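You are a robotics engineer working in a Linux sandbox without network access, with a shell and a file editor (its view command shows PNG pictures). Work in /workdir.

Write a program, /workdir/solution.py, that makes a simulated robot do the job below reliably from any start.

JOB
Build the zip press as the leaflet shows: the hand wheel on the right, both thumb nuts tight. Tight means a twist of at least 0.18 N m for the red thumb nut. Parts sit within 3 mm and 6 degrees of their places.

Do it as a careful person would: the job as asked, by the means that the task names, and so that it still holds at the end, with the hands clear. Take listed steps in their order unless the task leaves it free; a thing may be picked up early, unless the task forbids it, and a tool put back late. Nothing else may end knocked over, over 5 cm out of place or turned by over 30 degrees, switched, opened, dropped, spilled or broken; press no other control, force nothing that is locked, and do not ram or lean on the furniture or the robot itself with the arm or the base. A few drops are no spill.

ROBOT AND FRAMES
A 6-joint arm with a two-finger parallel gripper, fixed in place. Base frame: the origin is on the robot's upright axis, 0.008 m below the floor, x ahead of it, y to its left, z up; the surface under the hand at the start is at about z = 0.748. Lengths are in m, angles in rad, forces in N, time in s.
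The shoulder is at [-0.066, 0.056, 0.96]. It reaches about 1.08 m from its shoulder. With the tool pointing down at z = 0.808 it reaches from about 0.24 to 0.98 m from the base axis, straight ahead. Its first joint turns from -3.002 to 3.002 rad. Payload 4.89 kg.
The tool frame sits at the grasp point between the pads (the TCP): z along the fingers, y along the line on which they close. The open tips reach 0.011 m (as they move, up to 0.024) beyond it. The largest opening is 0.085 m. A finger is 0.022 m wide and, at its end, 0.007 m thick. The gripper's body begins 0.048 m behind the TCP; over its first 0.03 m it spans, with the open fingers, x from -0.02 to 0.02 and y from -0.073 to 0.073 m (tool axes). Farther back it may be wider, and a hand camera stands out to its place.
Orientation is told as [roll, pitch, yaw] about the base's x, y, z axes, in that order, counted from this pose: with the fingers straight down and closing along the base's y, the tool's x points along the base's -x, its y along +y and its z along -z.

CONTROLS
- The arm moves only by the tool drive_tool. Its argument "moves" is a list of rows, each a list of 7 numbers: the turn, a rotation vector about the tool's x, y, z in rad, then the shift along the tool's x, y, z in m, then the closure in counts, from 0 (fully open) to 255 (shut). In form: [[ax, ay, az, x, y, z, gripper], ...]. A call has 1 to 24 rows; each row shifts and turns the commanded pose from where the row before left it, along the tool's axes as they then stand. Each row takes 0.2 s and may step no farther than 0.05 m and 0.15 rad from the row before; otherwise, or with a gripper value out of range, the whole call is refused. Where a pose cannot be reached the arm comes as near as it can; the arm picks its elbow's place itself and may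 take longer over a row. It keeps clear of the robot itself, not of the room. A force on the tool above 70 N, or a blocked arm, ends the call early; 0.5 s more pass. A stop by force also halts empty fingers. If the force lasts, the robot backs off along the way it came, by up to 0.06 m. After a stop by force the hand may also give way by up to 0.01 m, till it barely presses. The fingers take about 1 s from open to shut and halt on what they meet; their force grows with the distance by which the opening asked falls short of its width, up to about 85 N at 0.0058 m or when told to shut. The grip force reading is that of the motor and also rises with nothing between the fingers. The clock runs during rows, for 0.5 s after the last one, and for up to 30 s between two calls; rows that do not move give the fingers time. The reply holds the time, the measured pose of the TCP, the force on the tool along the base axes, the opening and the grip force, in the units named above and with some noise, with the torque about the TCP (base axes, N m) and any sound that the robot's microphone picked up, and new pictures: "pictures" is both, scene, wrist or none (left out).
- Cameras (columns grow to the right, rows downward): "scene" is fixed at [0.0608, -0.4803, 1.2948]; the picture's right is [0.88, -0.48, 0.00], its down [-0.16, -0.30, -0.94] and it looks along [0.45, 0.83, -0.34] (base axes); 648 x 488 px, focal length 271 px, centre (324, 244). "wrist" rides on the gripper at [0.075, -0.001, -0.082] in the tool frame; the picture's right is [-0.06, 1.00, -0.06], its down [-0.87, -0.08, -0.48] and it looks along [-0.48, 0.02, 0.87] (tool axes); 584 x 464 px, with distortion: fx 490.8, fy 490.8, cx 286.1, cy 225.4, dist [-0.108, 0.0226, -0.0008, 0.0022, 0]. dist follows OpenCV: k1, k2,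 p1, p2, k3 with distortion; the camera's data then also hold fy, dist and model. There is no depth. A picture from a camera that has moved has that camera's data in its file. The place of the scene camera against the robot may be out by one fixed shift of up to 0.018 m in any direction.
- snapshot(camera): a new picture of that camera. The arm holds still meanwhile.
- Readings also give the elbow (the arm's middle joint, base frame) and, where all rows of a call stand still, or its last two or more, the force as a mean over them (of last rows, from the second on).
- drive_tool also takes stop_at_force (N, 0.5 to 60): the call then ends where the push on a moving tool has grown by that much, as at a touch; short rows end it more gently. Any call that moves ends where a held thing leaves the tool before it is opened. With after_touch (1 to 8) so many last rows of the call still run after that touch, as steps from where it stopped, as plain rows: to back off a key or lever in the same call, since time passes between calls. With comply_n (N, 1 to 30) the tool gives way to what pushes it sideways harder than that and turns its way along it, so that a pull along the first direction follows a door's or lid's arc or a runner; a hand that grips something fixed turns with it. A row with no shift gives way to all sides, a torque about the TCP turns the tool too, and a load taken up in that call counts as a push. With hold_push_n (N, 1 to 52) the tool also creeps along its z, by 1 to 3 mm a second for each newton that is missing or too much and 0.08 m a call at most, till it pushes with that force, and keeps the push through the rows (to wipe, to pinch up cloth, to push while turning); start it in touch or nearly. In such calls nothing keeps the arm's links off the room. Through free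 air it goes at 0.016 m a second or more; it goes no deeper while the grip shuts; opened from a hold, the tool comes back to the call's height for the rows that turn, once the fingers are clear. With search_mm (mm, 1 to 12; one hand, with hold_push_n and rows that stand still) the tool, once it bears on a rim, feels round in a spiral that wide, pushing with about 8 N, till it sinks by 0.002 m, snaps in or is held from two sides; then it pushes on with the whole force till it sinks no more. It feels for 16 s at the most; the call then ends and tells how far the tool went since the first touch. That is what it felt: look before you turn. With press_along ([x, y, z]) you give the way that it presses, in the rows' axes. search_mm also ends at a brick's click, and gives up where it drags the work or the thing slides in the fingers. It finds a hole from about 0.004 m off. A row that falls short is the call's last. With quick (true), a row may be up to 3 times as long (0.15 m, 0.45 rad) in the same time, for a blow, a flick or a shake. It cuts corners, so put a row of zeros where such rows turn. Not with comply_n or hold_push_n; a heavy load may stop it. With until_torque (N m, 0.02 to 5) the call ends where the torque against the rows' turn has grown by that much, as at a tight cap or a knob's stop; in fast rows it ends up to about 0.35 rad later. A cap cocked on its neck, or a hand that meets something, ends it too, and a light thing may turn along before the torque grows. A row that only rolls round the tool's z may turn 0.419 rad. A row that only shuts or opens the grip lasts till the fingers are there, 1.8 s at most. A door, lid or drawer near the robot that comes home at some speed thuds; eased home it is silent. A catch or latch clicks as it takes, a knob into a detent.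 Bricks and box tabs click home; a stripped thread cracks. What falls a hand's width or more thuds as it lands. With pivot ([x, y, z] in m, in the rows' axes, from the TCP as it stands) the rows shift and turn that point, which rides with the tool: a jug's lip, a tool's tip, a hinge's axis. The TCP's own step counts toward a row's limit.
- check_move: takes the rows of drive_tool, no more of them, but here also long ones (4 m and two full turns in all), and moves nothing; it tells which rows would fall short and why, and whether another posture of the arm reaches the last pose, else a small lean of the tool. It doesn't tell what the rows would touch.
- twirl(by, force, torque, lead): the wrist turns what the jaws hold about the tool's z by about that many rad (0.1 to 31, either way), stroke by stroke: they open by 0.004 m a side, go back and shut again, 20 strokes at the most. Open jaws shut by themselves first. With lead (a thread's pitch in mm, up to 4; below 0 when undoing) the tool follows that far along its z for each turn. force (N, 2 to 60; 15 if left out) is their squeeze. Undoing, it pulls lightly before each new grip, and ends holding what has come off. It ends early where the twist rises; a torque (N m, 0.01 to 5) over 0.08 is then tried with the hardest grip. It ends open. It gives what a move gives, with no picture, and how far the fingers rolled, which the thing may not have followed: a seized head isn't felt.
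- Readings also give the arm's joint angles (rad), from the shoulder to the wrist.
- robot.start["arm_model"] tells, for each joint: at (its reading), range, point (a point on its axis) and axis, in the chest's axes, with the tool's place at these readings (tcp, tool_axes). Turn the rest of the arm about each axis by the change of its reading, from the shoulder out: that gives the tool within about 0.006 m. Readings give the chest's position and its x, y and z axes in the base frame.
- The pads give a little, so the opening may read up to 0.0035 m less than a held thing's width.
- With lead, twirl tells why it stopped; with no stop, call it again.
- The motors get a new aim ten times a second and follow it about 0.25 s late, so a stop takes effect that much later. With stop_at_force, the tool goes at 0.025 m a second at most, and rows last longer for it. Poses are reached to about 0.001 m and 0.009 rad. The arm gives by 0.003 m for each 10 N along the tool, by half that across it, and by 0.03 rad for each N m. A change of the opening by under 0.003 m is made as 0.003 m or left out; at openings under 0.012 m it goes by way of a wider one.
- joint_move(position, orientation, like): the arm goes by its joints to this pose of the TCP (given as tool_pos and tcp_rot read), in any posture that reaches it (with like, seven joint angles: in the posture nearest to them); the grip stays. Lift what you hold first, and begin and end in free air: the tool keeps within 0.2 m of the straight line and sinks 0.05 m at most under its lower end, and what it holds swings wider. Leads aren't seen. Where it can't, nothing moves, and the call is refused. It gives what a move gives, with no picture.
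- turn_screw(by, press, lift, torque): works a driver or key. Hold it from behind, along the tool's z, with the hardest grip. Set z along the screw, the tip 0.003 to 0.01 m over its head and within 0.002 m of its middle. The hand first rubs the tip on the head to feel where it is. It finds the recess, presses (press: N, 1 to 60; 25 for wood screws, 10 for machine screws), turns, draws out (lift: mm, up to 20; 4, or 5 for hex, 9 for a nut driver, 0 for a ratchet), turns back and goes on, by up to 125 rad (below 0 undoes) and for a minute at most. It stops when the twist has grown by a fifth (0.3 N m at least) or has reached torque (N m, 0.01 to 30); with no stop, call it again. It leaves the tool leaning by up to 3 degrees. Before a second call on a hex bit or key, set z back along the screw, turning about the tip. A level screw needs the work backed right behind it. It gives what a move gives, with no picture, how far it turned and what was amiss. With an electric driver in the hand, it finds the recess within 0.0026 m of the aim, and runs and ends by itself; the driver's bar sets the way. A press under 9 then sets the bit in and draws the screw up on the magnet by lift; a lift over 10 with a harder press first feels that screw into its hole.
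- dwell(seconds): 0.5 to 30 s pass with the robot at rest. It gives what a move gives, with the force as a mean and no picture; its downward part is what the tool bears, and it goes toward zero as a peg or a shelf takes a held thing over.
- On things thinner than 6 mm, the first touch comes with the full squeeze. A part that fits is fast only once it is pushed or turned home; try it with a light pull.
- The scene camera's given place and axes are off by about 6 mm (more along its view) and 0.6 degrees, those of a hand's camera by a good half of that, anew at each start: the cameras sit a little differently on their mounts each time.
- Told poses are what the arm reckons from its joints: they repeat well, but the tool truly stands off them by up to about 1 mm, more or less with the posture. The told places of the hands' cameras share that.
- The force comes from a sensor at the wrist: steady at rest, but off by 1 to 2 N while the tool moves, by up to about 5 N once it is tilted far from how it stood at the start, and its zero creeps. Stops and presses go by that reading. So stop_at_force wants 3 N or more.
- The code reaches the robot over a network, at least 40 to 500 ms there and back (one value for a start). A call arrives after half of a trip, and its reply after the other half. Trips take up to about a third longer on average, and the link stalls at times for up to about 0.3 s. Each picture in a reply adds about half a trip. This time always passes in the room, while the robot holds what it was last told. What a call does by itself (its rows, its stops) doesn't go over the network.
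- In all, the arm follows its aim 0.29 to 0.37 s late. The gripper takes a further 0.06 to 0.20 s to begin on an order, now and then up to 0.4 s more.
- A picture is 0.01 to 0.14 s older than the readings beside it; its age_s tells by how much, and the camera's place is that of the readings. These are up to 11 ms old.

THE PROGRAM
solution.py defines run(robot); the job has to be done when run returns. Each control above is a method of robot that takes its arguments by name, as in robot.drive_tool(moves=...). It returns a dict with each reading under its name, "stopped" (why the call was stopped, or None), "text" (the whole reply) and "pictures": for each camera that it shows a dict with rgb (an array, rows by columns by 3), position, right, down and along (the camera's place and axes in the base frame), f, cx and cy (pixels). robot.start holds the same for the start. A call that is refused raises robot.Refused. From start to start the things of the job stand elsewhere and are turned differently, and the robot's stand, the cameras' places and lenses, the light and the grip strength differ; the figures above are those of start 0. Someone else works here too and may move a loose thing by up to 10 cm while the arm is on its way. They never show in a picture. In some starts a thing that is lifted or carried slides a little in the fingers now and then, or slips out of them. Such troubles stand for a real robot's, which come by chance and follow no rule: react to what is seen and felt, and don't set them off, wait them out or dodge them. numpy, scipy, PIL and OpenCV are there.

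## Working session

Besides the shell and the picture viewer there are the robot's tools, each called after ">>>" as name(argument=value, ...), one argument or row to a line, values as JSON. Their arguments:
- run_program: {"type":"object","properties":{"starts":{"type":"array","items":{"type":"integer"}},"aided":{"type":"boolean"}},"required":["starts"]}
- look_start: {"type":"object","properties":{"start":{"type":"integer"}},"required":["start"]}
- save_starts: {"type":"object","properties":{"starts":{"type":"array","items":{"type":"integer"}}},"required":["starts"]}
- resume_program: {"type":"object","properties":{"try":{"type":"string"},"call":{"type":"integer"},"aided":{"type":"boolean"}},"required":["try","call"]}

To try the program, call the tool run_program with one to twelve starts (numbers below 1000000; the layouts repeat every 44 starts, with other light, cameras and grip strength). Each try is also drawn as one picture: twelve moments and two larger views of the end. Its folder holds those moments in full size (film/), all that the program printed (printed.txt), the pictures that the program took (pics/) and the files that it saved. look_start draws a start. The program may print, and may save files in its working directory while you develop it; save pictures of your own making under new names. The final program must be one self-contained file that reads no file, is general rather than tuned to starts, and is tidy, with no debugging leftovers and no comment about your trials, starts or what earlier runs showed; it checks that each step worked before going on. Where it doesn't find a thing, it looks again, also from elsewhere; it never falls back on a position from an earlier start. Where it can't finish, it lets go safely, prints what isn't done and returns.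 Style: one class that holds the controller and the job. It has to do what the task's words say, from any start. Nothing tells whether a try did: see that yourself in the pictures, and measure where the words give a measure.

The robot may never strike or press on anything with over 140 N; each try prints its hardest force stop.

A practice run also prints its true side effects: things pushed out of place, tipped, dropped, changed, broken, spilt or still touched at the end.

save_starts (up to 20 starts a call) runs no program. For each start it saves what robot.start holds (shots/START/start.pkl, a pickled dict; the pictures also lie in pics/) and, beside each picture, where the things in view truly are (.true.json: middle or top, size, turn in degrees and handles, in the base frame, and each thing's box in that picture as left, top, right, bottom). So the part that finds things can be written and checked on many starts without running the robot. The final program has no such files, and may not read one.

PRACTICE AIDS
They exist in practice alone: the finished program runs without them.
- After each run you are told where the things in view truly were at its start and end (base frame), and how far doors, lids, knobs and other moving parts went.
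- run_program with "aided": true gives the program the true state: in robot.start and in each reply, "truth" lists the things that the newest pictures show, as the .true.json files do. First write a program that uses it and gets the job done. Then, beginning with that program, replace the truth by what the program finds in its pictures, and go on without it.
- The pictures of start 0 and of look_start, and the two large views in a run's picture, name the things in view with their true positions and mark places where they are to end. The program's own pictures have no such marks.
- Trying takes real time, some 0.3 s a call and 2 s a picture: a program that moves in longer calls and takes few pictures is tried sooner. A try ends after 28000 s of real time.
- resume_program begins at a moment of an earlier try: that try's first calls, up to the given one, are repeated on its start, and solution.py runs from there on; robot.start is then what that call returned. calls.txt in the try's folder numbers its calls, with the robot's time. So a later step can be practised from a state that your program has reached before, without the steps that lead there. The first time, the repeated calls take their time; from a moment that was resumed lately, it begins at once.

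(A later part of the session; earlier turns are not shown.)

```bash
cd /workdir && cat src/g_control.py
```

```text
class ZipPressBuilder:
    """Drives the robot and builds the press. A step that goes wrong raises RuntimeError and is tried anew."""

    def __init__(self, robot):
        self.robot = robot
        self.arm = read_arm(robot.start)
        self.take_readings(robot.start)
        self.home, self.aim, self.aim_checks = self.tool, self.tool.copy(), 1
        self.closure = closure_for(self.width)
        self.told_mount = inv(self.tool) @ told_camera(robot.start['pictures']['wrist'])
        self.mount_error = np.eye(4)
        self.shapes = {name: make_shape(kind.solids, kind.step) for name, kind in KINDS.items()}
        self.scale, self.frame, self.table = 1.0, None, TABLE_GUESS
        self.things, self.bad_poses = [], []
        self.held, self.hold, self.held_width = None, None, 0

    # ------------------------------------------------------------ what stands where

    def add_thing(self, name, place=None, shape=None, loose=False):
        thing = Record(name=name, kind=KINDS.get(name), shape=shape or self.shapes[name], place=place, last=place,
                       loose=loose, rest=None)
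        self.things.append(thing)
        return thing

    def around(self, point, radius, *leave_out):
        """The things that come within a radius of a point."""
        return [thing for thing in self.things if thing.place is not None
                and not any(thing is other for other in leave_out)
                and norm(thing.shape.points[::9] - apply(inv(thing.place), point)).min() < radius]

    @contextmanager
    def supposing(self, things, place):
        """Lets things count as being at another place, or nowhere, for a while."""
        places = [thing.place for thing in things]
        for thing in things:
            thing.place = place
        yield
        for thing, true_place in zip(things, places):
            thing.place = true_place

    def screens(self, point, *leave_out):
        """The shapes and poses of the things that may hide a point."""
        return [(thing.shape, thing.place) for thing in self.around(point, 0.12, *leave_out)]

    def room_for(self, shape, place, enough, *leave_out):
        """The clearance between a shape and all things, or enough if it is more."""
        reach = norm(np.ptp(shape.points, axis=0)) / 2 + enough + 0.03
        for thing in self.around(centre(shape, place), reach + 0.1, *leave_out):
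            if -lowest(thing.shape, -thing.place) + enough > lowest(shape, place):
                enough = room_between(shape, place, thing.shape, thing.place, enough)
        return enough

    def room(self, tool, width, *leave_out, enough=0.01):
        """The fingers' clearance at a tool pose; below 0 also where the rest of the robot has none or can't reach."""
        if min(lowest(fingers_at(width), tool) - 1.5 * MM, lowest(hand_shape(), tool) - 8 * MM) < self.table:
            return -1
        joints = joints_for(self.arm, tool)
        if joints is None:
            return -1
        links = arm_at(self.arm, joints)[1]
        if links[:, 2].min() - LINK_RADIUS < self.table:
            return -1
        if self.frame is not None:
            x, y, _ = apply(inv(self.frame) @ tool, hand_shape().points).T
            if x.min() < WORK_X[0] or x.max() > WORK_X[1] or y.max() > WORK_Y[1]:
                return -1
        for thing in self.around(links[-3], 0.3):
            if distance(thing.shape, apply(inv(thing.place), links)).min() < LINK_RADIUS:
                return -1
        return min(self.room_for(fingers_at(width), tool, enough, *leave_out),
                   self.room_for(hand_shape(), tool, enough + 5 * MM, *leave_out) - 5 * MM)

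    # ------------------------------------------------------------ moving

    def take_readings(self, reply):
        self.tool = pose(reply['tool_pos'], Rotation.from_euler('xyz', reply['tcp_rot']).as_matrix() @ DOWN)
        self.width, self.reply = reply['gripper_width'], reply

    def reset_aim(self):
        """Takes the commanded pose from the readings, after a call that ended at a place of its own."""
        self.aim, self.aim_checks = self.tool.copy(), 1

    def check_load(self):
        """Notices from the readings when the held part has gone."""
        part = self.held
        if part and self.width < max(self.held_width - SQUEEZE, 0) + 1.3 * MM:
            part.last, self.held = self.tool @ self.hold, None
            self.reset_aim()
            raise RuntimeError(f"the {part.kind.label} isn't in the fingers")

    def drive(self, goals, pace, **options):
        """Moves through tool poses in straight lines, pace metres a row; tells whether it got to the end."""
        rows, here = [], self.aim
        for goal in goals:
            for there in steps(here, goal, pace):
                step, here = inv(here) @ there, there
                rows.append([*rotvec(step[:3, :3]), *step[:3, 3], self.closure])
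        for first in range(0, len(rows), 24):
            self.take_readings(self.robot.drive_tool(moves=np.array(rows[first:first + 24]).tolist(), **options))
            self.check_load()
            if self.reply['stopped'] or 'out of reach' in self.reply['text']:
                self.reset_aim()
                return False
        off, askew = gap(here, self.tool)
        if off > 0.01 or askew > 0.06:
            self.reset_aim()
            return False
        self.aim = here
        if not options:
            self.aim_checks += 1
            error = inv(here) @ self.tool
            self.aim = here @ nudge(np.r_[error[:3, 3], rotvec(error[:3, :3])] / min(self.aim_checks, 5))
        return True

    def move(self, goals, pace=FREE_PACE, **options):
        if not self.drive(goals, pace, **options):
            self.bad_poses.append(goals[-1])
            raise RuntimeError(f"a move ended early ({self.reply['stopped'] or 'it fell short'})")

    def set_jaws(self, opening):
        self.closure = closure_for(opening)
        self.take_readings(self.robot.drive_tool(moves=[[0, 0, 0, 0, 0, 0, self.closure]]))

    def lifted(self, tool, rise):
        """A tool pose that is so much higher, and nearer to the robot or farther from it as its reach demands."""
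        outward = unit((tool[:3, 3] - self.arm.base) * [1, 1, 0])
        poses = (pose(Z * rise + side * shift * outward) @ tool for shift in np.arange(0, 0.2, 0.005) for side in SIDES)
        return next((there for there in poses if joints_for(self.arm, there) is not None), pose(Z * rise) @ tool)

    def height_of(self, tool):
        """How high the hand and its load are over the table at a tool pose."""
        return min(lowest(fingers_at(0), tool), lowest(fingers_at(FULL_OPENING), tool), lowest(hand_shape(), tool),
                   lowest(self.held.shape, tool @ self.hold) if self.held else np.inf) - self.table

    def raised(self, tool, height):
        return self.lifted(tool, max(height - self.height_of(tool), 0))

    def room_in_transit(self, tool):
        """The clearance of the hand and its load at a tool pose."""
        width = max(self.width, FULL_OPENING * (1 - self.closure / 255))
        load = self.room_for(self.held.shape, tool @ self.hold, 0.02) if self.held else 1
        return min(load, self.room(tool, width, enough=0.02))

    def hurdles(self, line, floor):
        """A line of tool poses, each brought to a height at which it and its neighbours are clear; or None."""
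        def at(tool, height):
            return self.lifted(tool, height - self.height_of(tool)) if self.held else self.raised(tool, height)

        heights = []
        for tool in line:
            heights.append(next((height for height in np.arange(floor, 0.36, 0.015)
                                 if self.room_in_transit(at(tool, height)) > 0.015), None))
            if heights[-1] is None:
                return None
        return [at(tool, max(heights[max(k - 1, 0):k + 2])) for k, tool in enumerate(line)]

    def routes(self, goal):
        """Yields free ways to a goal, as tool poses: the direct one, then some that bow out to the sides."""
        lower_end = min(self.height_of(self.aim), self.height_of(goal), SAFE_HEIGHT)
        floor = max(LIFT, lower_end) if self.held else SAFE_HEIGHT
        first, last = (joints_for(self.arm, self.raised(tool, floor), 0) for tool in (self.aim, goal))
        if first is None or last is None:
            return
        aside = unit(np.cross(Z, (goal - self.aim)[:3, 3]))
        for bow in (0, 0.08, -0.08, 0.16, -0.16, 0.24, -0.24) if self.held else (0,):
            length = np.hypot(gap(self.aim, goal)[0], np.pi * bow)
            count = int(max(length / (0.02 if self.held else 0.036), np.abs(last - first).max() / 0.12))
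            line = [pose(aside * bow * np.sin(np.pi * share)) @ arm_at(self.arm, first + share * (last - first))[0]
                    for share in np.linspace(0, 1, count + 2)]
            if over := self.hurdles(line, floor):
                legs = [(over, 0.01)] + [(steps(end, top, 0.02), min(self.room_in_transit(end) - MM, 2 * MM))
                                         for end, top in ((self.aim, over[0]), (goal, over[-1]))]
                if all(self.room_in_transit(tool) > least for leg, least in legs for tool in leg):
                    yield over + [goal]

    def route(self, goal):
        """The free way to a goal that is shortest and lowest, so that a load has least far to fall; or None."""
        def risk(tools):
            return sum(gap(a, b)[0] * (self.height_of(b) + 0.03) for a, b in zip([self.aim] + tools, tools))

        return min(self.routes(goal), key=risk, default=None)

    def travel(self, goal):
        route = self.route(goal)
        if route is None:
            self.bad_poses.append(goal)
            raise RuntimeError('there is no free way for the hand')
        self.move(route, CARRYING_PACE if self.held else FREE_PACE)

    def distrust(self, *tools):
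        """A cost for tool poses near those where something went wrong before."""
        gaps = [gap(tool, bad) for tool in tools for bad in self.bad_poses]
        return sum(off < 0.008 and askew < 0.1 for off, askew in gaps) ** 3

    # ------------------------------------------------------------ looking

    def look(self):
        """A picture from the wrist, with the fingers masked out."""
        view = make_view(self.robot.snapshot(camera='wrist')['pictures']['wrist'])
        view.tool, view.width = view.told @ inv(self.told_mount), self.width
        self.place_camera(view)
        return view

    def place_camera(self, view):
        view.camera = view.told @ self.mount_error
        fingers = outline(view, fingers_at(view.width).solids, view.tool)
        view.clear = view.inside & (1 - cv2.dilate(fingers, np.ones((13, 13), np.uint8)))

    def look_at(self, points, away, dip, way=None, screens=()):
        """A picture of points from so far away, dipped and headed as nearly as may be as asked (default: outward)."""
        points = np.atleast_2d(points)
        target, options = points.mean(0), []
        way = heading(target - self.arm.base) if way is None else way
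        for turn, slope in product(np.arange(-180, 180, 30) * DEG, np.arange(40, 91, 10) * DEG):
            along, right = flat(way + turn) * np.cos(slope) - Z * np.sin(slope), flat(way + turn + np.pi / 2)
            camera = pose(target - along * away, np.c_[right, np.cross(along, right), along])
            tool = camera @ inv(self.told_mount @ self.mount_error)
            if joints_for(self.arm, tool) is not None:
                hidden = 1 - in_sight(camera[:3, 3], points, screens).mean()
                options.append((0.5 * abs(turn) + abs(slope - dip * DEG) + 4 * hidden + self.distrust(tool), tool))
        self.closure = 0
        for _, tool in sorted(options, key=lambda option: option[0]):
            if self.room(tool, FULL_OPENING, enough=0.03) > 0.025 and (route := self.route(tool)):
                self.move(route)
                return self.look()
        return None

    def resize(self, factor):
        self.scale *= factor
        for name in {'frame', 'rest', *PARTS}:
            self.shapes[name] = scaled(self.shapes[name], factor)

    def outlooks(self):
        """Yields a picture of the scene camera, then pictures all round from where the hand is."""
        yield make_view(self.robot.snapshot(camera='scene')['pictures']['scene'])
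        above = self.raised(self.home, 0.42)
        for turn in (0, 80, 160, -80, -160):
            if route := self.route(above @ turned(Z * turn * DEG)):
                self.move(route)
                yield self.look()

    def frame_in(self, view, spot):
        """Seeks the frame near a spot in a view from above, and enters its pose and size; tells whether it is there."""
        kind, shape, eye = KINDS['frame'], self.shapes['frame'], view.camera[:3, 3]
        fits = [(None, 0)]
        for height in (-0.045, -0.015, 0.015):
            grid = level_grid(pose(np.r_[spot[:2], self.table + height]), (-0.3, 0.3), (-0.3, 0.3), 0.003)
            for poses in islice(candidates([view], kind, shape, [np.eye(4)], grid), 2):
                fits += [fit([view], shape, place @ flip, [0.02, 0.02, 0.02, 0, 0, 0.2], (12, 9, 9, 6, 4, 3))
                         for place in poses[:2] for flip in (np.eye(4), pose(-0.04 * Y, rot(Z * np.pi)))]
        place, match = max(fits, key=lambda result: result[1])
        if match < 0.45 or in_view(view, apply(place, shape.points)).mean() < 0.7:
            return False
        factor = (eye[2] - self.table) / (eye[2] - place[2, 3])
        self.frame = pose(eye + factor * (place[:3, 3] - eye), place[:3, :3])
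        self.resize(factor)
        return True

    def find_frame(self):
        """Looks down on dark green patches of about the frame's size till one is the frame; gives that view."""
        foot = np.r_[self.arm.base[:2], self.table]
        grid = level_grid(pose(foot + 0.015 * Z), (-1, 1), (-1, 1), 0.005)
        for outlook in self.outlooks():
            areas = [area for area in coloured_areas([outlook], grid, KINDS['frame'].colour, 0.02)
                     if 0.4 < norm(area.mean(0) - foot) < 0.95]
            areas.sort(key=lambda area: abs(np.log(len(area) * (grid.cell / MM) ** 2 / FRAME_AREA))
                       + 2 * np.median(sample(outlook.hsv, pixels(outlook, area))[:, 2]))
            for area in areas[:2]:
                view = self.look_at(area.mean(0), 0.5, 75)
                if view and self.frame_in(view, area.mean(0)):
                    return view
        raise RuntimeError('the press frame is nowhere to be seen')

    def calibrate(self, views, play):
        """Fits the frame's pose and size together with the wrist camera's seat, which may shift by about play."""
        stiffness = np.diag(1 / np.r_[[play] * 3, [0.01] * 3, [1] * 3, 1e-7, 1e-7, 1, 1] ** 2)
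        total = np.zeros(13)
        for reach in np.repeat((22, 16, 12, 9, 6, 4, 3, 2), 3):
            normal, side = stiffness.copy(), -stiffness @ total
            for terms in measure(views, self.shapes['frame'], self.frame, reach):
                slopes = np.c_[terms.by_camera, terms.by_pose]
                normal += slopes.T @ (slopes * terms.weight[:, None])
                side += slopes.T @ (terms.weight * terms.offset)
            step = np.linalg.solve(normal, side)
            total += step
            self.resize(1 + step[12])
            self.adopt(views, self.mount_error @ nudge(step[:6]), self.frame @ nudge(step[6:12]))

    def adopt(self, views, mount_error, frame):
        self.mount_error, self.frame, self.table = mount_error, frame, frame[2, 3]
        for view in views:
            self.place_camera(view)

    def calibrate_closely(self, views):
        """Adds close, slanting pictures of the frame, which tell the camera's true seat from the table's height."""
        back, mount_error, frame = heading(self.frame[:3, 1]), self.mount_error, self.frame
        close = [view for x, y, way, dip in ((0, 0.03, -90, 60), (0, -0.02, 0, 90), (0.05, 0.02, 0, 50),
                                             (-0.02, -0.04, 75, 60), (0, -0.02, 150, 70))
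                 if (view := self.look_at(apply(frame, (x, y, 0.05)), 0.26, dip, back + way * DEG))]
        for shift in np.outer((0, 6, -6, 12, -12, 18, -18), Z * MM):
            self.adopt(views + close, mount_error @ pose(shift), pose(-shift) @ frame)
            self.calibrate(views + close, 5 * MM)
            if sum(agreement(measure([view], self.shapes['frame'], self.frame, 2)) > LIKELY for view in close) >= 4:
                return
        raise RuntimeError("the pictures of the frame don't agree")

    def overview(self, turn=0):
        """Pictures of the whole work area from high up."""
        spots = [apply(self.frame, (x, y, 0)) for k, x in enumerate((-0.42, -0.14, 0.14, 0.42))
                 for y in (0.23, 0.03, -0.17)[::(-1) ** k]]
        if norm(spots[-1] - self.tool[:3, 3]) < norm(spots[0] - self.tool[:3, 3]):
            spots.reverse()
        return [view for spot in spots
                if (view := self.look_at(spot, 0.55, 80, heading(spot - self.arm.base) + turn * DEG))]

    def find_fixtures(self, views):
        """Enters the frame, the leaflet and any big coloured thing, such as a carton, as what to keep clear of."""
        self.things = []
        self.add_thing('frame', self.frame)
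        grid, fits = level_grid(self.frame, WORK_X, (0.06, WORK_Y[1]), 0.003), [(None, 0, None)]
        for poses in islice(candidates(views, KINDS['leaflet'], self.shapes['leaflet'], [np.eye(4)], grid), 2):
            shown = best_views(views, apply(poses[0], self.shapes['leaflet'].points), (), 6)
            for size, shift in product(np.arange(0.9, 1.12, 0.02), (-0.02, 0, 0.02)):
                shape, guess = scaled(self.shapes['leaflet'], size), poses[0] @ pose(X * shift)
                fits.append((*fit(shown, shape, guess, [0.03, 0.03, 0, 0, 0, 0.05], (12, 5, 2)), shape))
        place, match, shape = max(fits, key=lambda result: result[1])
        if match > 0.35:
            self.add_thing('leaflet', place, shape)
        for area in coloured_areas(views, level_grid(self.frame, WORK_X, WORK_Y, 0.004), STRONG_COLOUR, 0.09):
            if norm(area - self.frame[:3, 3]).min() > 0.03:
                corners = (area[ConvexHull(area[:, :2]).vertices] - area.mean(0)) / MM
                solid = np.vstack([corners + shift for shift in box((-10, 10), (-10, 10), (0, 220))])
                self.add_thing('carton', pose(area.mean(0)), make_shape([solid], 15))

    def survey(self):
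        """Calibrates the camera on the frame and finds all that stands around it."""
        self.things, self.frame, self.mount_error = [], None, np.eye(4)
        views = [self.find_frame()] + self.overview()
        self.calibrate(views, 0.5 * MM)
        self.find_fixtures(views)
        self.calibrate_closely(views)
        self.things[0].place = self.frame
        self.find_loose_things(views)
        return True

    def find_loose_things(self, views):
        """Enters the parts, and a tumbler if there is one; glass shows only faintly."""
        grid = level_grid(self.frame, WORK_X, WORK_Y, 0.002)
        for name in (*PARTS, 'tumbler'):
            thing = self.add_thing(name, loose=True)
            sightings = self.sightings(thing, views, [grid], self.stances(thing)[:1])
            self.enter(thing, sightings, FAINT if name == 'tumbler' else LIKELY)

    # ------------------------------------------------------------ finding loose things

    def grid_about(self, point, radius, height=0):
        middle = pose(np.r_[point[:2], self.table + height * MM * self.scale])
        return level_grid(middle, (-radius, radius), (-radius, radius), 0.002)

    def stances(self, thing):
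        """The ways in which a thing can lie on a level top, the usual one first."""
        on_rest = [pose(Z * AXLE_ON_REST * MM * self.scale)] if thing.name in ROLLERS else []
        return on_rest + [standing(thing.shape, up) for up in thing.kind.ups]

    def is_vacant(self, thing, place):
        """Whether a thing could lie at a pose without being inside another."""
        points = inner_points(thing.shape.solids, place)
        return all(np.mean(distance(other.shape, apply(inv(other.place), points)) < 0) < 0.1
                   for other in self.around(points[0], 0.2, thing, thing.rest))

    def match(self, thing, views, guesses, spread=(0.005, 0.005, 0, 0, 0, 0.2)):
        """A sighting: the pose, near one of the guesses, in which the views show a thing best, and how well they do."""
        screens = self.screens(centre(thing.shape, guesses[0]), thing)
        views = best_views(views, inner_points(thing.shape.solids, guesses[0]), screens, 3)
        place, match = max((fit(views, thing.shape, guess, spread, (9, 6, 4, 2), screens) for guess in guesses),
                           key=lambda result: evidence(measure(views, thing.shape, result[0], 2, screens)))
        points = inner_points(thing.shape.solids[thing.kind.tinted], place)
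        return Record(place=place, match=match * min(1, colour_share(views, thing.kind.colour, points, screens) / 0.6))

    def match_askew(self, thing, views, seeds):
        """A sighting of a thing that may lean on others: poses scattered round the best ones so far are fitted."""
        chance, size = np.random.default_rng(0), norm(np.ptp(thing.shape.points, axis=0))
        middle = pose(centre(thing.shape, np.eye(4)))
        scatter = np.repeat([0.003 + 0.04 * size, 0.12 + 0.02 / size], 3)
        fits = [fit(views, thing.shape, seed, ANY_WAY, (20, 14, 9, 5, 2)) for seed in seeds]
        for share in (1, 1, 1, 0.7, 0.7, 0.4, 0.2):
            fits.sort(key=lambda result: -result[1])
            if fits[0][1] < 0.75 or share < 0.3:
                for place in [place for place, _ in fits[:4]] * 4 + seeds * 3:
                    guess = place @ middle @ nudge(share * scatter * chance.normal(size=6)) @ inv(middle)
                    fits.append(fit(views, thing.shape, guess, ANY_WAY, (20, 14, 9, 5, 2)))
        place = max(fits, key=lambda result: result[1] * self.is_vacant(thing, result[0]))[0]
        flips = [place @ middle @ turned(axis * np.pi) @ inv(middle) for axis in (0 * Z, X, Y, Z)]
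        return self.match(thing, views, flips, ANY_WAY)

    def sightings(self, thing, views, grids, stances=None, count=8):
        """What looks like a thing at the likeliest vacant spots of some grids, best first; ends at a certain one."""
        found = []
        for number, grid in enumerate(grids):
            spots = candidates(views, thing.kind, thing.shape, stances or self.stances(thing), grid)
            free = ([guess for guess in guesses if self.is_vacant(thing, guess)] for guesses in islice(spots, 80))
            for guesses in islice(filter(None, free), 4 if number else count):
                sighting = self.match(thing, views, guesses)
                if self.is_vacant(thing, sighting.place):
                    sighting.match += 0.1 * (thing.last is not None and gap(sighting.place, thing.last)[0] < 0.004)
                    if sighting.match > CERTAIN:
                        return [sighting]
                    found.append(sighting)
        return sorted(found, key=lambda sighting: -sighting.match)

    def enter(self, thing, sightings, needed):
        """Takes the first sighting as a thing's place if it is good enough; a roller at its rest's height is on it."""
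        if not sightings or sightings[0].match < needed:
            return False
        place = sightings[0].place
        if thing.name in ROLLERS:
            level = unit(np.cross(Z, place[:3, 0]))
            place = pose(place[:3, 3], np.c_[place[:3, 0], level, np.cross(place[:3, 0], level)])
            rest = pose(-Z * AXLE_ON_REST * MM * self.scale) @ place
            if abs(rest[2, 3] - self.table) < 0.1 * MM and abs(rest[2, 0]) < 0.001:
                thing.rest = thing.rest or self.add_thing('rest', loose=True)
                thing.rest.place = rest
        thing.place = thing.last = place
        return True

    def check_others(self, views, part, point):
        """Finds anew the other loose things near a point that the views should show and don't."""
        for thing in self.around(point, 0.15, part):
            points = inner_points(thing.shape.solids, thing.place)
            screens = self.screens(points[0], thing)
            if not thing.loose or sum(in_view(view, points, screens).mean() for view in views) < 1:
                continue
            if self.match(thing, views, [thing.place], (0.001, 0.001, 0, 0, 0, 0.01)).match < LIKELY:
                found = self.enter(thing, self.sightings(thing, views, [self.grid_about(points.mean(0), 0.1)]), LIKELY)
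                if not found and thing.name in PARTS:
                    thing.place = None

    def look_round(self, points, away, screens=()):
        """Pictures of points from three sides."""
        outward = heading(np.atleast_2d(points).mean(0) - self.arm.base)
        return [view for turn, dip in ((-80, 62), (0, 85), (80, 62))
                if (view := self.look_at(points, away, dip, outward + turn * DEG, screens))]

    def examine(self, part, hint):
        """Looks closely whether a part lies near a pose, level or askew, and enters its place if so."""
        points = inner_points(part.shape.solids, hint)
        views = self.look_round(points, 0.27, self.screens(points[0], part))
        self.check_others(views, part, points.mean(0))
        found = self.sightings(part, views, [self.grid_about(points.mean(0), 0.06, top) for top in (0, PLATE_TOP)])
        if not found or found[0].match < CERTAIN:
            askew = self.match_askew(part, views, [hint] + [sighting.place for sighting in found[:2]])
            askew.match -= 0.07
            found = sorted(found + [askew] * self.is_vacant(part, askew.place), key=lambda sighting: -sighting.match)
        return self.enter(part, found, LIKELY)

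    def searches(self, part):
        """Yields views and grids: round where a part was last, then of the whole table from two directions."""
        if part.last is not None:
            spot = np.r_[centre(part.shape, part.last)[:2], self.table]
            yield self.look_round(spot, 0.42), self.grid_about(spot, 0.22)
        for turn in (0, 60):
            yield self.overview(turn), level_grid(self.frame, WORK_X, WORK_Y, 0.0025)

    def seek(self, part):
        """Looks for a part that has gone, on the table and on the press; tells whether it is found."""
        part.place = None
        on_press = [self.grid_about(self.frame[:3, 3], 0.12, height) for height in range(PLATE_TOP, STUD_TOP, 20)]
        for views, grid in self.searches(part):
            hints = self.sightings(part, views, [grid, *on_press], count=24)
            if any(self.examine(part, hint.place) for hint in hints[:2] if hint.match > 0.15):
                return True
        part.last = None
        return False

    def locate(self, part, way=None):
        """Measures a loose part from close by, and seeks it if it has gone."""
        if part.place is not None:
            points = inner_points(part.shape.solids, part.place)
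            view = self.look_at(points, 0.25, 70, way, self.screens(points[0], part))
            if view is None:
                return
            found = self.sightings(part, [view], [self.grid_about(points.mean(0), 0.13)])
            if found and gap(found[0].place, part.place)[0] < 0.01 and self.enter(part, found, CERTAIN):
                self.check_others([view], part, points.mean(0))
                return
            hint = max(found + [self.match(part, [view], [part.place])], key=lambda sighting: sighting.match)
            if self.examine(part, hint.place):
                return
        if not self.seek(part):
            raise RuntimeError(f'the {part.kind.label} is nowhere to be seen')
```

```bash
cd /workdir && cat src/h_job.py; cat dev/tail.py
```

```text
    # ------------------------------------------------------------ planning

    def grasps(self, part):
        """Yields the ways to take a part where it lies, the plainest first."""
        kind, options = part.kind, []
        own_tilt = min(round(angle_between(part.place[:3, 2], Z) / DEG), 55)
        tilts = {sign * tilt for sign in SIDES for tilt in (0, 10, 20, 28, 35, 45, 55, own_tilt)}
        leans = {0, kind.lean, -kind.lean}
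        for turn, pinch in product(range(kind.turns), kind.pinches):
            place = part.place @ turned(Z * 2 * np.pi * turn / kind.turns)
            slope = abs(place[2, :3] @ pinch.axis)
            if slope > (0.2 if kind.turns > 2 else 0.75):
                continue
            for side, tilt, lean, depth, play in product(SIDES, tilts, leans, pinch.depths, (0.012, 0.006)):
                cost = (pinch.cost + 6 * slope + abs(tilt) / 12 + abs(lean) / 4 + (pinch.depths[0] - depth) / 0.005
                        + 0.7 * (play < 0.01))
                options.append((cost, place, pinch, side, tilt, lean, depth, play))
        for cost, place, pinch, side, tilt, lean, depth, play in sorted(options, key=lambda option: option[0]):
            width, across = pinch.width * self.scale, side * place[:3, :3] @ pinch.axis
            along = rot(across * tilt * DEG) @ unit(across * across[2] - Z)
            pads = pose(apply(place, pinch.middle * self.scale), np.c_[np.cross(across, along), across, along])
            back = pose(Z * (depth * self.scale - tip_reach(width)))
            yield Record(cost=cost, tool=pads @ turned(X * lean * DEG) @ back, hold=inv(pads @ back) @ place,
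                         width=width, opening=min(width + play, FULL_OPENING))

    def room_to_take(self, part, grasp):
        """The least clearance while the hand comes to a part and shuts."""
        way = [grasp.tool @ pose(-Z * back) for back in np.linspace(0, APPROACH, 4)]
        room = 1
        for tool, width in [(tool, grasp.opening) for tool in way] + [(grasp.tool, grasp.width)]:
            room = min(room, self.room(tool, width, part))
            if room < MM:
                return room
        fouls = (room_between(fingers_at(width), tool @ pose(X * side * 2 * MM), part.shape, part.place, MM) < 0
                 for tool, side, width in product(way, SIDES, (grasp.width + 3 * MM, grasp.opening)))
        return -1 if any(fouls) else room

    def way_out(self, part, grasp):
        """Shifts, straight up if that can be, that get a part free without its catching on anything; or None."""
        sides = [flat(angle) for angle in np.arange(8) * np.pi / 4]
        ways = ([[Z * LIFT]] + [[0.04 * Z + 0.02 * side] for side in sides]
                + [[Z * rise, Z * rise + 0.03 * side] for rise in (0.02, 0.004) for side in sides])
        for way in ways:
            tools = [self.lifted(pose(shift) @ grasp.tool, 0) for shift in (0 * Z, *way, way[-1] + 0.035 * Z)]
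            if all(self.room_for(part.shape, tool @ grasp.hold, MM, part) > -MM
                   and self.room(tool, grasp.width, part) > MM
                   for a, b in zip(tools, tools[1:]) for tool in steps(a, b, 0.009)):
                return [(tool - grasp.tool)[:3, 3] for tool in tools[1:-1]]
        return None

    def can_put(self, part, hold, width, target, lenient=False):
        """Whether the hand, holding a part so, can bring it to a target and let go of it there."""
        tool = pose(Z * lenient * target.tolerance / 2) @ target.place @ inv(hold)
        if angle_between(tool[:3, 2], -Z) > target.tilt + lenient * (DEG + target.tilt / 10):
            return False
        leaving = [(tool @ pose(-Z * back), width + 8 * MM) for back in (0, APPROACH / 2, APPROACH)]
        coming = [(pose(shift) @ tool, width) for shift in (*target.way, (0, 0, 0))]
        return all(self.room(there, min(opening, FULL_OPENING), part) > 0.5 * MM for there, opening in leaving + coming)

    def leads_on(self, part, target):
        """Whether a part at a target is upright, or can be turned nearer to that from there."""
        if target.useful is None:
            with self.supposing([part], target.place):
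                target.useful = bool(self.plan(part, self.parking(part, part.kind.ups[:target.rank])))
        return target.useful

    def plan(self, part, targets):
        """The best grasp that takes a part to one of the targets, or None. Targets are in order of preference."""
        best = None
        for grasp in self.grasps(part):
            if best and grasp.cost + targets[0].cost >= best.cost:
                break
            along = grasp.hold[2, :3]
            usable = [target for target in targets if -target.place[2, :3] @ along > np.cos(target.tilt)]
            joints = joints_for(self.arm, grasp.tool) if usable else None
            if joints is None or bite(part.shape, grasp.hold, grasp.width) < LEAST_BITE:
                continue
            grasp.cost += 0.15 * abs(joints[5]) + 2 * self.distrust(grasp.tool, grasp.tool @ pose(-Z * APPROACH))
            if best and grasp.cost + usable[0].cost >= best.cost:
                continue
            room = self.room_to_take(part, grasp)
            grasp.lift = self.way_out(part, grasp) if room > MM else None
            if grasp.lift is None:
                continue
            grasp.target = next((target for target in usable if self.can_put(part, grasp.hold, grasp.width, target)
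                                 and self.leads_on(part, target)), None)
            if grasp.target:
                tool = grasp.target.place @ inv(grasp.hold)
                grasp.cost += (grasp.target.cost + max(0, 6 - room / MM) ** 2 / 8 + self.distrust(tool)
                               + 0.15 * abs(joints_for(self.arm, tool)[5]))
                if best is None or grasp.cost < best.cost:
                    best = grasp
        return best

    def parking(self, part, ups=None):
        """Targets on free spots of the table within easy reach: upright if that can be, else nearer to it."""
        spots = [apply(self.frame, (x, y, 0)) for x in np.arange(-0.35, 0.36, 0.035)
                 for y in np.arange(-0.27, 0.15, 0.035)]
        spots = np.array([spot for spot in spots if 0.42 < norm((spot - self.arm.base)[:2]) < 0.8])
        others = np.vstack([apply(thing.place, thing.shape.points[::5])[:, :2]
                            for thing in self.around(self.frame[:3, 3], 1, part)])
        free = norm(spots[:, None, :2] - others).min(1) - norm(np.ptp(part.shape.points, axis=0)) / 2
        now = self.tool if part is self.held else part.place
        costs = 30 * np.maximum(0.08 - free, 0) + 2 * norm(spots - self.frame[:3, 3]) + 2 * norm(spots - now[:3, 3])
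        targets = []
        for _ in range(3):
            k = costs.argmin()
            for (rank, up), angle in product(enumerate(ups or part.kind.ups), np.arange(8) * np.pi / 4):
                place = turned(Z * angle) @ standing(part.shape, up)
                place = pose(spots[k] - centre(part.shape, place) * [1, 1, 0]) @ place
                if free[k] > 0.02:
                    targets.append(Record(place=place, way=[Z * LIFT], tilt=STEEPEST_TILT, force=5, final=False,
                                          threaded=False, tolerance=5 * MM, rank=rank, useful=None if rank else True,
                                          cost=costs[k] + 12 * rank))
            costs[norm(spots - spots[k]) < 0.1] = np.inf
        return sorted(targets, key=lambda target: target.cost)

    # ------------------------------------------------------------ handling

    def measure_hold(self):
        """Measures how the held part sits between the fingers; tells whether it is seen there."""
        part, view = self.held, self.look()
        view.clear, results = view.inside, []
        screens = [(fingers_at(self.width), view.tool), *self.screens(view.tool[:3, 3])]
        for x, z, turn in (*product(range(-12, 13, 4), (0, 4, 8, 12), (0,)), *product((0,), (0, 6), (-10, 1, 10))):
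            guess = view.tool @ pose((x * MM, 0, z * MM), rot(Y * turn * DEG)) @ self.hold
            slid = any((x, z, turn))
            spread = [0.003, 0.0005, 0.003 * slid, 0.01, 0.1 * bool(turn), 0.01]
            place, match = fit([view], part.shape, guess, spread, (14, 9, 6, 4, 2), screens, view.tool[:3, :3])
            doubt = 4 * (slid + bool(turn)) + 0.3 * gap(place, view.tool @ self.hold)[0] / MM
            results.append((place, match, evidence(measure([view], part.shape, place, 2, screens)) - doubt))
        place, match, _ = max(results, key=lambda result: result[2])
        if match > 0.35:
            self.hold = inv(view.tool) @ place
        return match > 0.35

    def grip(self, part, grasp):
        """Brings the hand to a part, with a last look on the way, and shuts it."""
        self.closure = closure_for(grasp.opening)
        self.travel(grasp.tool @ pose(-Z * APPROACH))
        view, points = self.look(), inner_points(part.shape.solids, part.place)
        if in_view(view, points, self.screens(points[0], part)).mean() > 0.4:
            seen = self.match(part, [view], [part.place], (0.002, 0.002, 0, 0, 0, 0.02 * (part.kind.turns < 3)))
            if seen.match < FAINT:
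                raise RuntimeError(f'the {part.kind.label} is no longer where it was')
            grasp.tool, part.place = seen.place @ inv(part.place) @ grasp.tool, seen.place
        self.move([grasp.tool], 0.005, stop_at_force=6)
        self.set_jaws(grasp.width - SQUEEZE)
        self.held, self.held_width, part.place = part, grasp.width, None
        self.hold = pose((inv(self.tool) @ grasp.tool)[:3, 3] * [1, 0, 1]) @ grasp.hold
        if abs(self.width - grasp.width) > 2.5 * MM:
            self.bad_poses.append(grasp.tool)
            self.let_go(part, grasp.opening)
            raise RuntimeError(f"the fingers didn't get a proper hold of the {part.kind.label}")
        self.measure_hold()

    def let_go(self, part, opening):
        """Opens the fingers a little and draws them back from a part."""
        part.place = part.last = self.tool @ self.hold
        self.held = None
        self.set_jaws(min(opening, FULL_OPENING))
        self.move([self.aim @ pose(-Z * APPROACH)], 0.012)

    def is_seated(self, target):
        """Whether the held part is down on its seat; for a nut, whether its thread holds it against a light pull."""
        if target.threaded:
            return not self.drive([pose(Z * 3 * MM) @ self.aim], 0.001, stop_at_force=4)
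        return (self.tool @ self.hold)[2, 3] - target.place[2, 3] < target.tolerance

    def lower(self, part, target):
        """Brings the held part along a target's way till it bears on its seat, feeling for it if it sticks."""
        self.travel(pose(target.way[0]) @ target.place @ inv(self.hold))
        for x, y in ((0, 0), (0, 0), (1, 1), (-1, -1), (1, -1), (-1, 1)):
            unseen = not self.measure_hold() and target.final
            off_axis = target.threaded and abs(self.hold[0, 3]) > 1.5 * MM
            if unseen or off_axis or not self.can_put(part, self.hold, self.held_width, target, lenient=True):
                raise RuntimeError(f'the {part.kind.label} has shifted too far in the fingers')
            tool = pose(self.frame[:3, :3] @ (x * MM, y * MM, 0)) @ target.place @ inv(self.hold)
            way = [pose(shift) @ tool for shift in target.way]
            self.move(way[:1], 0.01)
            if self.drive(way[1:] or way, 0.005, stop_at_force=target.force):
                self.drive([pose(-Z * 4 * MM) @ tool], 0.003 if target.force > 8 else 0.0015,
                           stop_at_force=target.force)
                if self.is_seated(target):
                    return
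            self.move([there for there in way[::-1] if there[2, 3] > self.aim[2, 3] + MM] or way[:1], 0.01)
        self.bad_poses.append(target.place @ inv(self.hold))
        raise RuntimeError(f"the {part.kind.label} doesn't go down into its place")

    def screw_on(self, nut, target):
        """Turns the held nut down its stud till it is tight, and then tries it once more."""
        rolled, stops, grip = 0, 0, self.hold[2, 3]
        height = (self.tool @ self.hold)[2, 3] - target.place[2, 3]
        self.held, nut.place, nut.last = None, target.place, target.place
        for _ in range(8):
            self.take_readings(self.robot.twirl(by=31, force=15, torque=TIGHTENING_TORQUE, lead=PITCH / MM))
            self.reset_aim()
            self.closure = closure_for(self.width)
            rolled += abs(self.reply.get('fingers rolled', 0))
            left = height - PITCH * rolled / (2 * np.pi)
            stops = stops + 1 if 'rose to the torque' in self.reply['text'] else 0
            if stops == 2 or left < -5 * PITCH or self.width < self.held_width - SQUEEZE:
                break
            upright = rot(Z * heading(-self.tool[:3, 0])) @ DOWN
            self.drive([pose(target.place[:3, 3] + Z * (grip + max(left - PITCH, 0)), upright)], 0.002, stop_at_force=8)
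        self.move([pose(Z * APPROACH) @ self.aim], 0.012)
        if stops < 2:
            raise RuntimeError("the thumb nut doesn't come tight")

    def carry(self, part, lift, target):
        """Lifts the held part and puts it down at a target."""
        self.move([pose(shift) @ self.aim for shift in lift], 0.005, stop_at_force=20)
        self.lower(part, target)
        if target.threaded:
            self.screw_on(part, target)
        else:
            self.let_go(part, self.held_width + 8 * MM)
            part.place = part.last = target.place

    def drags(self, part):
        """Yields poses in which shut fingertips rest on a part's top, each with a free shift toward a good spot."""
        points = apply(part.place, part.shape.points)
        top = points[points[:, 2] > points[:, 2].max() - 2 * MM].mean(0)
        goal = self.frame[:3, 3] + 0.4 * (self.arm.base - self.frame[:3, 3])
        shifts = [0.05 * flat(heading(goal - top) + turn * DEG) for turn in (0, 45, -45, 90, -90, 135, -135, 180)]
        shifts = [shift for shift in shifts if all(self.room_for(part.shape, place, MM, part) > -MM
                                                   for place in steps(part.place, pose(shift) @ part.place, 0.006))]
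        for shift, tilt, turn in product(shifts + [0 * Z], (0, 20, 35, 50, 60), (0, 90, -90, 180)):
            axes = rot(Z * (heading(top - self.arm.base) + turn * DEG)) @ rot(-Y * tilt * DEG) @ DOWN
            tool = pose(top, axes) @ pose((-0.011 * bool(tilt), 0, -tip_reach(0)))
            if all(self.room(pose(way) @ tool, 0, part) > MM for way in (0.03 * Z, -0.008 * Z, shift / 2, shift)):
                yield tool, shift

    def drag(self, part):
        """Presses lightly on a part that can't be taken, so that it settles if tipped up, or else draws it along."""
        for tool, shift in islice(self.drags(part), 1):
            self.set_jaws(0)
            self.travel(pose(0.03 * Z) @ tool)
            if not self.drive([pose(-0.012 * Z) @ tool], 0.002, stop_at_force=4):
                self.drive([pose(shift) @ self.aim], 0.003, hold_push_n=5, press_along=list(-tool[2, :3]))
                self.reset_aim()
            self.move([pose(0.03 * Z) @ self.aim], 0.01)

    def inspect(self, part, target):
        """Looks where a part has come to sit on the press, from more sides if one picture leaves a doubt."""
        points = inner_points(part.shape.solids, target.place)
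        view = self.look_at(points, 0.22, 65, heading(-self.tool[:3, 0]), self.screens(points[0], part))
        seen = self.match(part, [view] if view else [], [target.place], (0.0005, 0.0005, 0.003, 0, 0, 0))
        if seen.match > LIKELY and overhang(part.shape, seen.place, target.place) < 1.5 * MM:
            part.place = target.place
        elif not self.examine(part, target.place):
            part.place = None

    def sits(self, part, target):
        return part.place is not None and overhang(part.shape, part.place, target.place) < 2 * MM

    def recover(self):
        """Gets the hand empty and clear after something went wrong. A part that is stuck is left where it is."""
        self.drive([self.raised(self.aim, 0.13)], 0.005, stop_at_force=20)
        if self.held and self.reply['stopped']:
            self.let_go(self.held, self.width + 8 * MM)
        elif self.held:
            self.set_aside(self.held)

    def set_aside(self, part):
        """Puts the held part down by feel, on a free spot if there is one."""
        for target in self.parking(part) + self.parking(part, [-self.hold[2, :3]]):
            above = pose(Z * 0.06) @ target.place @ inv(self.hold)
            if self.can_put(part, self.hold, self.width, target, lenient=True) and (route := self.route(above)):
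                self.move(route, CARRYING_PACE)
                break
        self.drive([pose(-Z * (self.height_of(self.aim) + 0.01)) @ self.aim], 0.003, stop_at_force=5)
        self.let_go(part, self.width + 0.012)

    # ------------------------------------------------------------ the job

    def leaflet_steps(self):
        """The parts' places in the leaflet's order, each with the way that leads into it and the push it may take."""
        def step(name, where, place, way, force):
            return Record(name=name, label=f'{where} {KINDS[name].label}'.strip(), tilt=KINDS[name].tilt, force=force,
                          place=self.frame @ pose(np.array(place) * MM * self.scale), final=True, useful=True, cost=0,
                          threaded=name == 'nut', tolerance=1.8 * MM,
                          way=[self.frame[:3, :3] @ (0, y, z) * MM * self.scale for y, z in way])

        job, sides = [], (('left', -1), ('right', 1))
        for level, foot, roller in (('lower', PLATE_TOP, 'silver'), ('upper', PLATE_TOP + BLOCK_HEIGHT, 'orange')):
            rise = POST_TOP - foot
            job += [step('block', f'{level} {word}', (POST_X * side, 0, foot), [(0, rise + 22), (0, rise + 3)], 12)
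                    for word, side in sides]
            job.append(step(roller, '', (0, 0, foot + AXLE_IN_BLOCK), [(0, rise + 18), (0, 15)], 12))
        seat = POST_TOP - BRIDGE_UNDER
        job.append(step('bridge', '', (0, 0, seat), [(0, 40), (0, 18)], 12))
        job += [step('nut', word, (POST_X * side, -POST_Y * side, seat + BRIDGE_TOP), [(0, 25), (0, 10)], 6)
                for word, side in sides]
        return job + [step('shelf', '', (0, PIN_Y, PLATE_TOP), [(-20, 35), (-20, 23.5), (0, 23.5)], 6)]

    def next_move(self, target, preferred=None):
        """The part to move next on the way to a step, and the grasp for it if there is one."""
        loose = [thing for thing in self.things if thing.loose and thing.name in PARTS]
        parts = [part for part in loose if part.name == target.name]
        if all(part.place is None for part in parts):
            self.locate(parts[0])
        parts = sorted((part for part in parts if part.place is not None),
                       key=lambda part: (part is not preferred, gap(part.place, self.frame)[0]))
        loose = [other for other in loose if other.place is not None]
        in_the_way = [other for other in loose if other.name != target.name and any(
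            room_between(parts[0].shape, pose(shift) @ target.place, other.shape, other.place, 0.01) < 3 * MM
            for shift in (*target.way, (0, 0, 0)))]
        if not in_the_way:
            for part in parts:
                if grasp := self.plan(part, [target]):
                    return part, grasp
        parts = in_the_way or parts
        for part in parts:
            if grasp := self.plan(part, self.parking(part)):
                return part, grasp
        return self.freeing_move(parts[0])

    def freeing_move(self, part):
        """The neighbour to put aside, and the grasp for it, if neighbours keep a part from being taken."""
        others = [other for other in self.around(part.place[:3, 3], 0.15, part) if other.loose and other.name in PARTS]
        others.sort(key=lambda other: room_between(part.shape, part.place, other.shape, other.place, 0.1))
        with self.supposing(others, None):
            helps = others and self.plan(part, self.parking(part))
        for other in others if helps else []:
            if grasp := self.plan(other, self.parking(other)):
                return other, grasp
        return part, None

    def advance(self, target):
        """Makes one move toward a step; tells whether the step is then done."""
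        for thing in self.things:
            if thing.place is None and thing.last is not None:
                self.seek(thing)
        for part in self.things:
            if part.loose and part.name == target.name and not target.threaded and self.sits(part, target):
                part.loose = False
                return True
        meant, grasp = self.next_move(target)
        self.locate(meant, grasp and heading(-grasp.tool[:3, 0]))
        part, grasp = self.next_move(target, meant)
        if part is not meant:
            return False
        if grasp is None:
            self.drag(part)
            raise RuntimeError(f"the {part.kind.label} can't be taken as it lies")
        x, y, z = apply(inv(target.place), part.place[:3, 3])
        self.grip(part, grasp)
        if grasp.target.threaded and np.hypot(x, y) < 2 * MM and abs(z) < 0.01 and self.is_seated(target):
            self.screw_on(part, target)
        else:
            self.carry(part, grasp.lift, grasp.target)
        if grasp.target.final:
            self.inspect(part, target)
            if not self.sits(part, target):
                raise RuntimeError(f"the {part.kind.label} isn't seen in its place")
            part.loose = False
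        return grasp.target.final

    def persist(self, label, action, tries):
        """Repeats an action till it succeeds, getting clear after each mishap; gives up if one mishap keeps coming."""
        mishaps = []
        for _ in range(tries):
            try:
                if mishaps:
                    self.recover()
                if action():
                    return True
                mishaps = []
            except (RuntimeError, self.robot.Refused) as mishap:
                print(f'{label}: {mishap}')
                mishaps.append(str(mishap))
                if mishaps.count(mishaps[-1]) == 5:
                    break
        return False

    def withdraw(self):
        self.recover()
        self.closure = 0
        return self.drive([self.raised(self.aim, 0.25)], 0.03)

    def build(self):
        if not self.persist('survey', self.survey, 3):
            print('Not done: the work could not be surveyed, so no part is fitted.')
            return
        job = self.leaflet_steps()
        while job and self.persist(job[0].label, lambda: self.advance(job[0]), 24):
            job.pop(0)
        self.persist('withdrawing', self.withdraw, 3)
        print('Not done: ' + ', '.join(step.label for step in job) if job else 'The zip press is built.')


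def run(robot):
    ZipPressBuilder(robot).build()


# ======== development logging ========
import pickle, time, traceback
np.set_printoptions(precision=1, suppress=True, linewidth=200)
_LOG = open('log.txt', 'w', buffering=1)
_STD = ('t','tool_pos','tcp_rot','contact_force','ft_torque','gripper_width','gripper_force','joint angles','elbow','chest position','chest axes',"joints allow a turn about the tool's z of",'mean force')
class _Robot:
    def __init__(s, robot): s.r = robot; s.start = robot.start; s.Refused = robot.Refused; s.n = 0; s.pic = 0; s.t = 0; s.b = None; s.notes = []
    def __getattr__(s, name):
        def call(**k):
            r = getattr(s.r, name)(**k); s.n += 1
            if name == 'snapshot': s.pic += 1; s.truth = r.get('truth'); s.truth = s.truth['things'] if isinstance(s.truth, dict) else s.truth; return r
            if 'tool_pos' not in r: return r
            s.t = r['t']; F = s.b.frame if s.b.frame is not None else np.eye(4)
            extra = [l.split(': the force on the tool changed')[0][:160] for l in r['text'].split('\n') if l.split(':')[0] not in _STD]
            o = {a: b for a, b in k.items() if a != 'moves'}
            if extra or o or len(k.get('moves', [])) == 1:
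                s.log(f"   {name[:5]}{len(k.get('moves', []))} {list(o.values())} {apply(inv(F), r['tool_pos'])*1e3} F{F[:3,:3].T@r['contact_force']} w{r['gripper_width']*1e3:.1f} g{r['gripper_force']:.0f} {extra or ''}")
            return r
        return call
    def log(s, t): _LOG.write(f'[{s.n} p{s.pic} {s.t:.0f}s] {t}\n')
def _rel(b, P):
    Q = inv(b.frame) @ P
    return f'{Q[:3,3]*1e3} yaw{heading(Q[:3,0])/DEG:.0f} tip{angle_between(Q[:3,2], Z)/DEG:.0f}'
class _Dev(ZipPressBuilder):
    kept = []
    def look(s):
        v = super().look(); s.kept.append(dict(pic=s.robot.pic, width=s.width, hold=s.hold, held=s.held and s.held.name, things=[(t.name, t.place, t.loose) for t in s.things])); return v
    def survey(s):
        r = super().survey(); s.states[s.robot.n] = ('survey', pickle.dumps({k: v for k, v in vars(s).items() if k not in ('robot', 'states')})); s.robot.log(f'survey scale {s.scale:.4f} frame {s.frame[:3,3]*1e3} yaw {heading(s.frame[:3,0])/DEG:.1f} mount {s.mount_error[:3,3]*1e3} missing {[t.name for t in s.things if t.place is None]}'); return r
    def match(s, thing, views, g, *a):
        r = super().match(thing, views, g, *a)
        if r.match > .3 or len(g) == 1: s.robot.log(f'  match {thing.name} {r.match:.2f} v{len(views)} g{len(g)} {_rel(s, r.place)}' + (f' moved {s.frame[:3,:3].T@(r.place-g[0])[:3,3]*1e3}' if len(g) == 1 else ''))
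        return r
    exams = []
    def examine(s, part, hint):
        p = s.robot.pic; last = part.last; s.robot.log(f'EXAMINE {part.name} {_rel(s, hint)}'); r = super().examine(part, hint)
        s.exams.append(dict(index=[i for i, t in enumerate(s.things) if t is part][0], hint=hint, last=last, pics=list(range(p + 1, s.robot.pic + 1)), result=part.place if r else None))
        s.robot.log(f"EXAMINED {part.name} {_rel(s, part.place) if r else 'no'}"); return r
    def drag(s, part):
        s.robot.log(f'PICK-PRESS {part.name} {_rel(s, part.place)}'); return super().drag(part)
    def seek(s, part):
        s.robot.log(f'SEEK {part.name}'); return super().seek(part)
    def measure_hold(s, *a):
        w = s.held_width; G = s.hold; global fit; f0 = fit; ms = []
        def f(*a, **k): r = f0(*a, **k); ms.append(r[1]); return r
        fit = f
        try: return super().measure_hold(*a)
        finally: fit = f0; s.robot.log(f'  hold {max(ms or [0]):.2f} w{(s.width-w)*1e3:.1f} at {s.hold[:3,3]*1e3} d{(s.hold-G)[:3,3]*1e3} {rotvec(s.hold[:3,:3]@G[:3,:3].T)/DEG}')
    def grip(s, part, g):
        s.robot.log(f"PICK {part.name} {_rel(s, part.place)} tilt{angle_between(g.tool[:3,2],-Z)/DEG:.0f} w{g.width*1e3:.0f}/{g.opening*1e3:.0f} cost{g.cost:.1f} -> {'final' if g.target.final else 'PARK'} {_rel(s, g.target.place)}")
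        if not g.target.final: s.robot.notes.append('park ' + part.name)
        return super().grip(part, g)
    def lower(s, part, t):
        r = super().lower(part, t); s.robot.log(f'  lowered {(inv(t.place)@s.tool@s.hold)[:3,3]*1e3}'); return r
    def advance(s, t):
        s.robot.log('STEP ' + t.label); s.states[s.robot.n] = (t.label, pickle.dumps({k: v for k, v in vars(s).items() if k not in ('robot', 'states')}))
        try: return super().advance(t)
        except RuntimeError as e: s.robot.log(f'TROUBLE {e}'); raise
def run(robot):
    r = _Robot(robot); r.b = b = _Dev(r); b.states = {}; t = time.process_time()
    try: b.build()
    finally:
        print([len(r.notes)], 'parks, cpu', round(time.process_time() - t))
        if b.frame is not None: print('frame', (b.frame[:3,3]*1e3), round(heading(b.frame[:3,0])/DEG, 1), round(b.scale, 3))
        pickle.dump(dict(states=b.states, kept=b.kept, exams=b.exams), open('log.pkl', 'wb'))
import builtins
def print(*a):
    t = ' '.join(map(str, a))
    if t.startswith(('Not done', 'The zip', '[')): builtins.print(t[:200])
    _LOG.write(('[0] TROUBLE ' if t.startswith(('scramble', 'tip', 'survey', 'withdraw')) else 'PRINT ') + t + '\n')
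```

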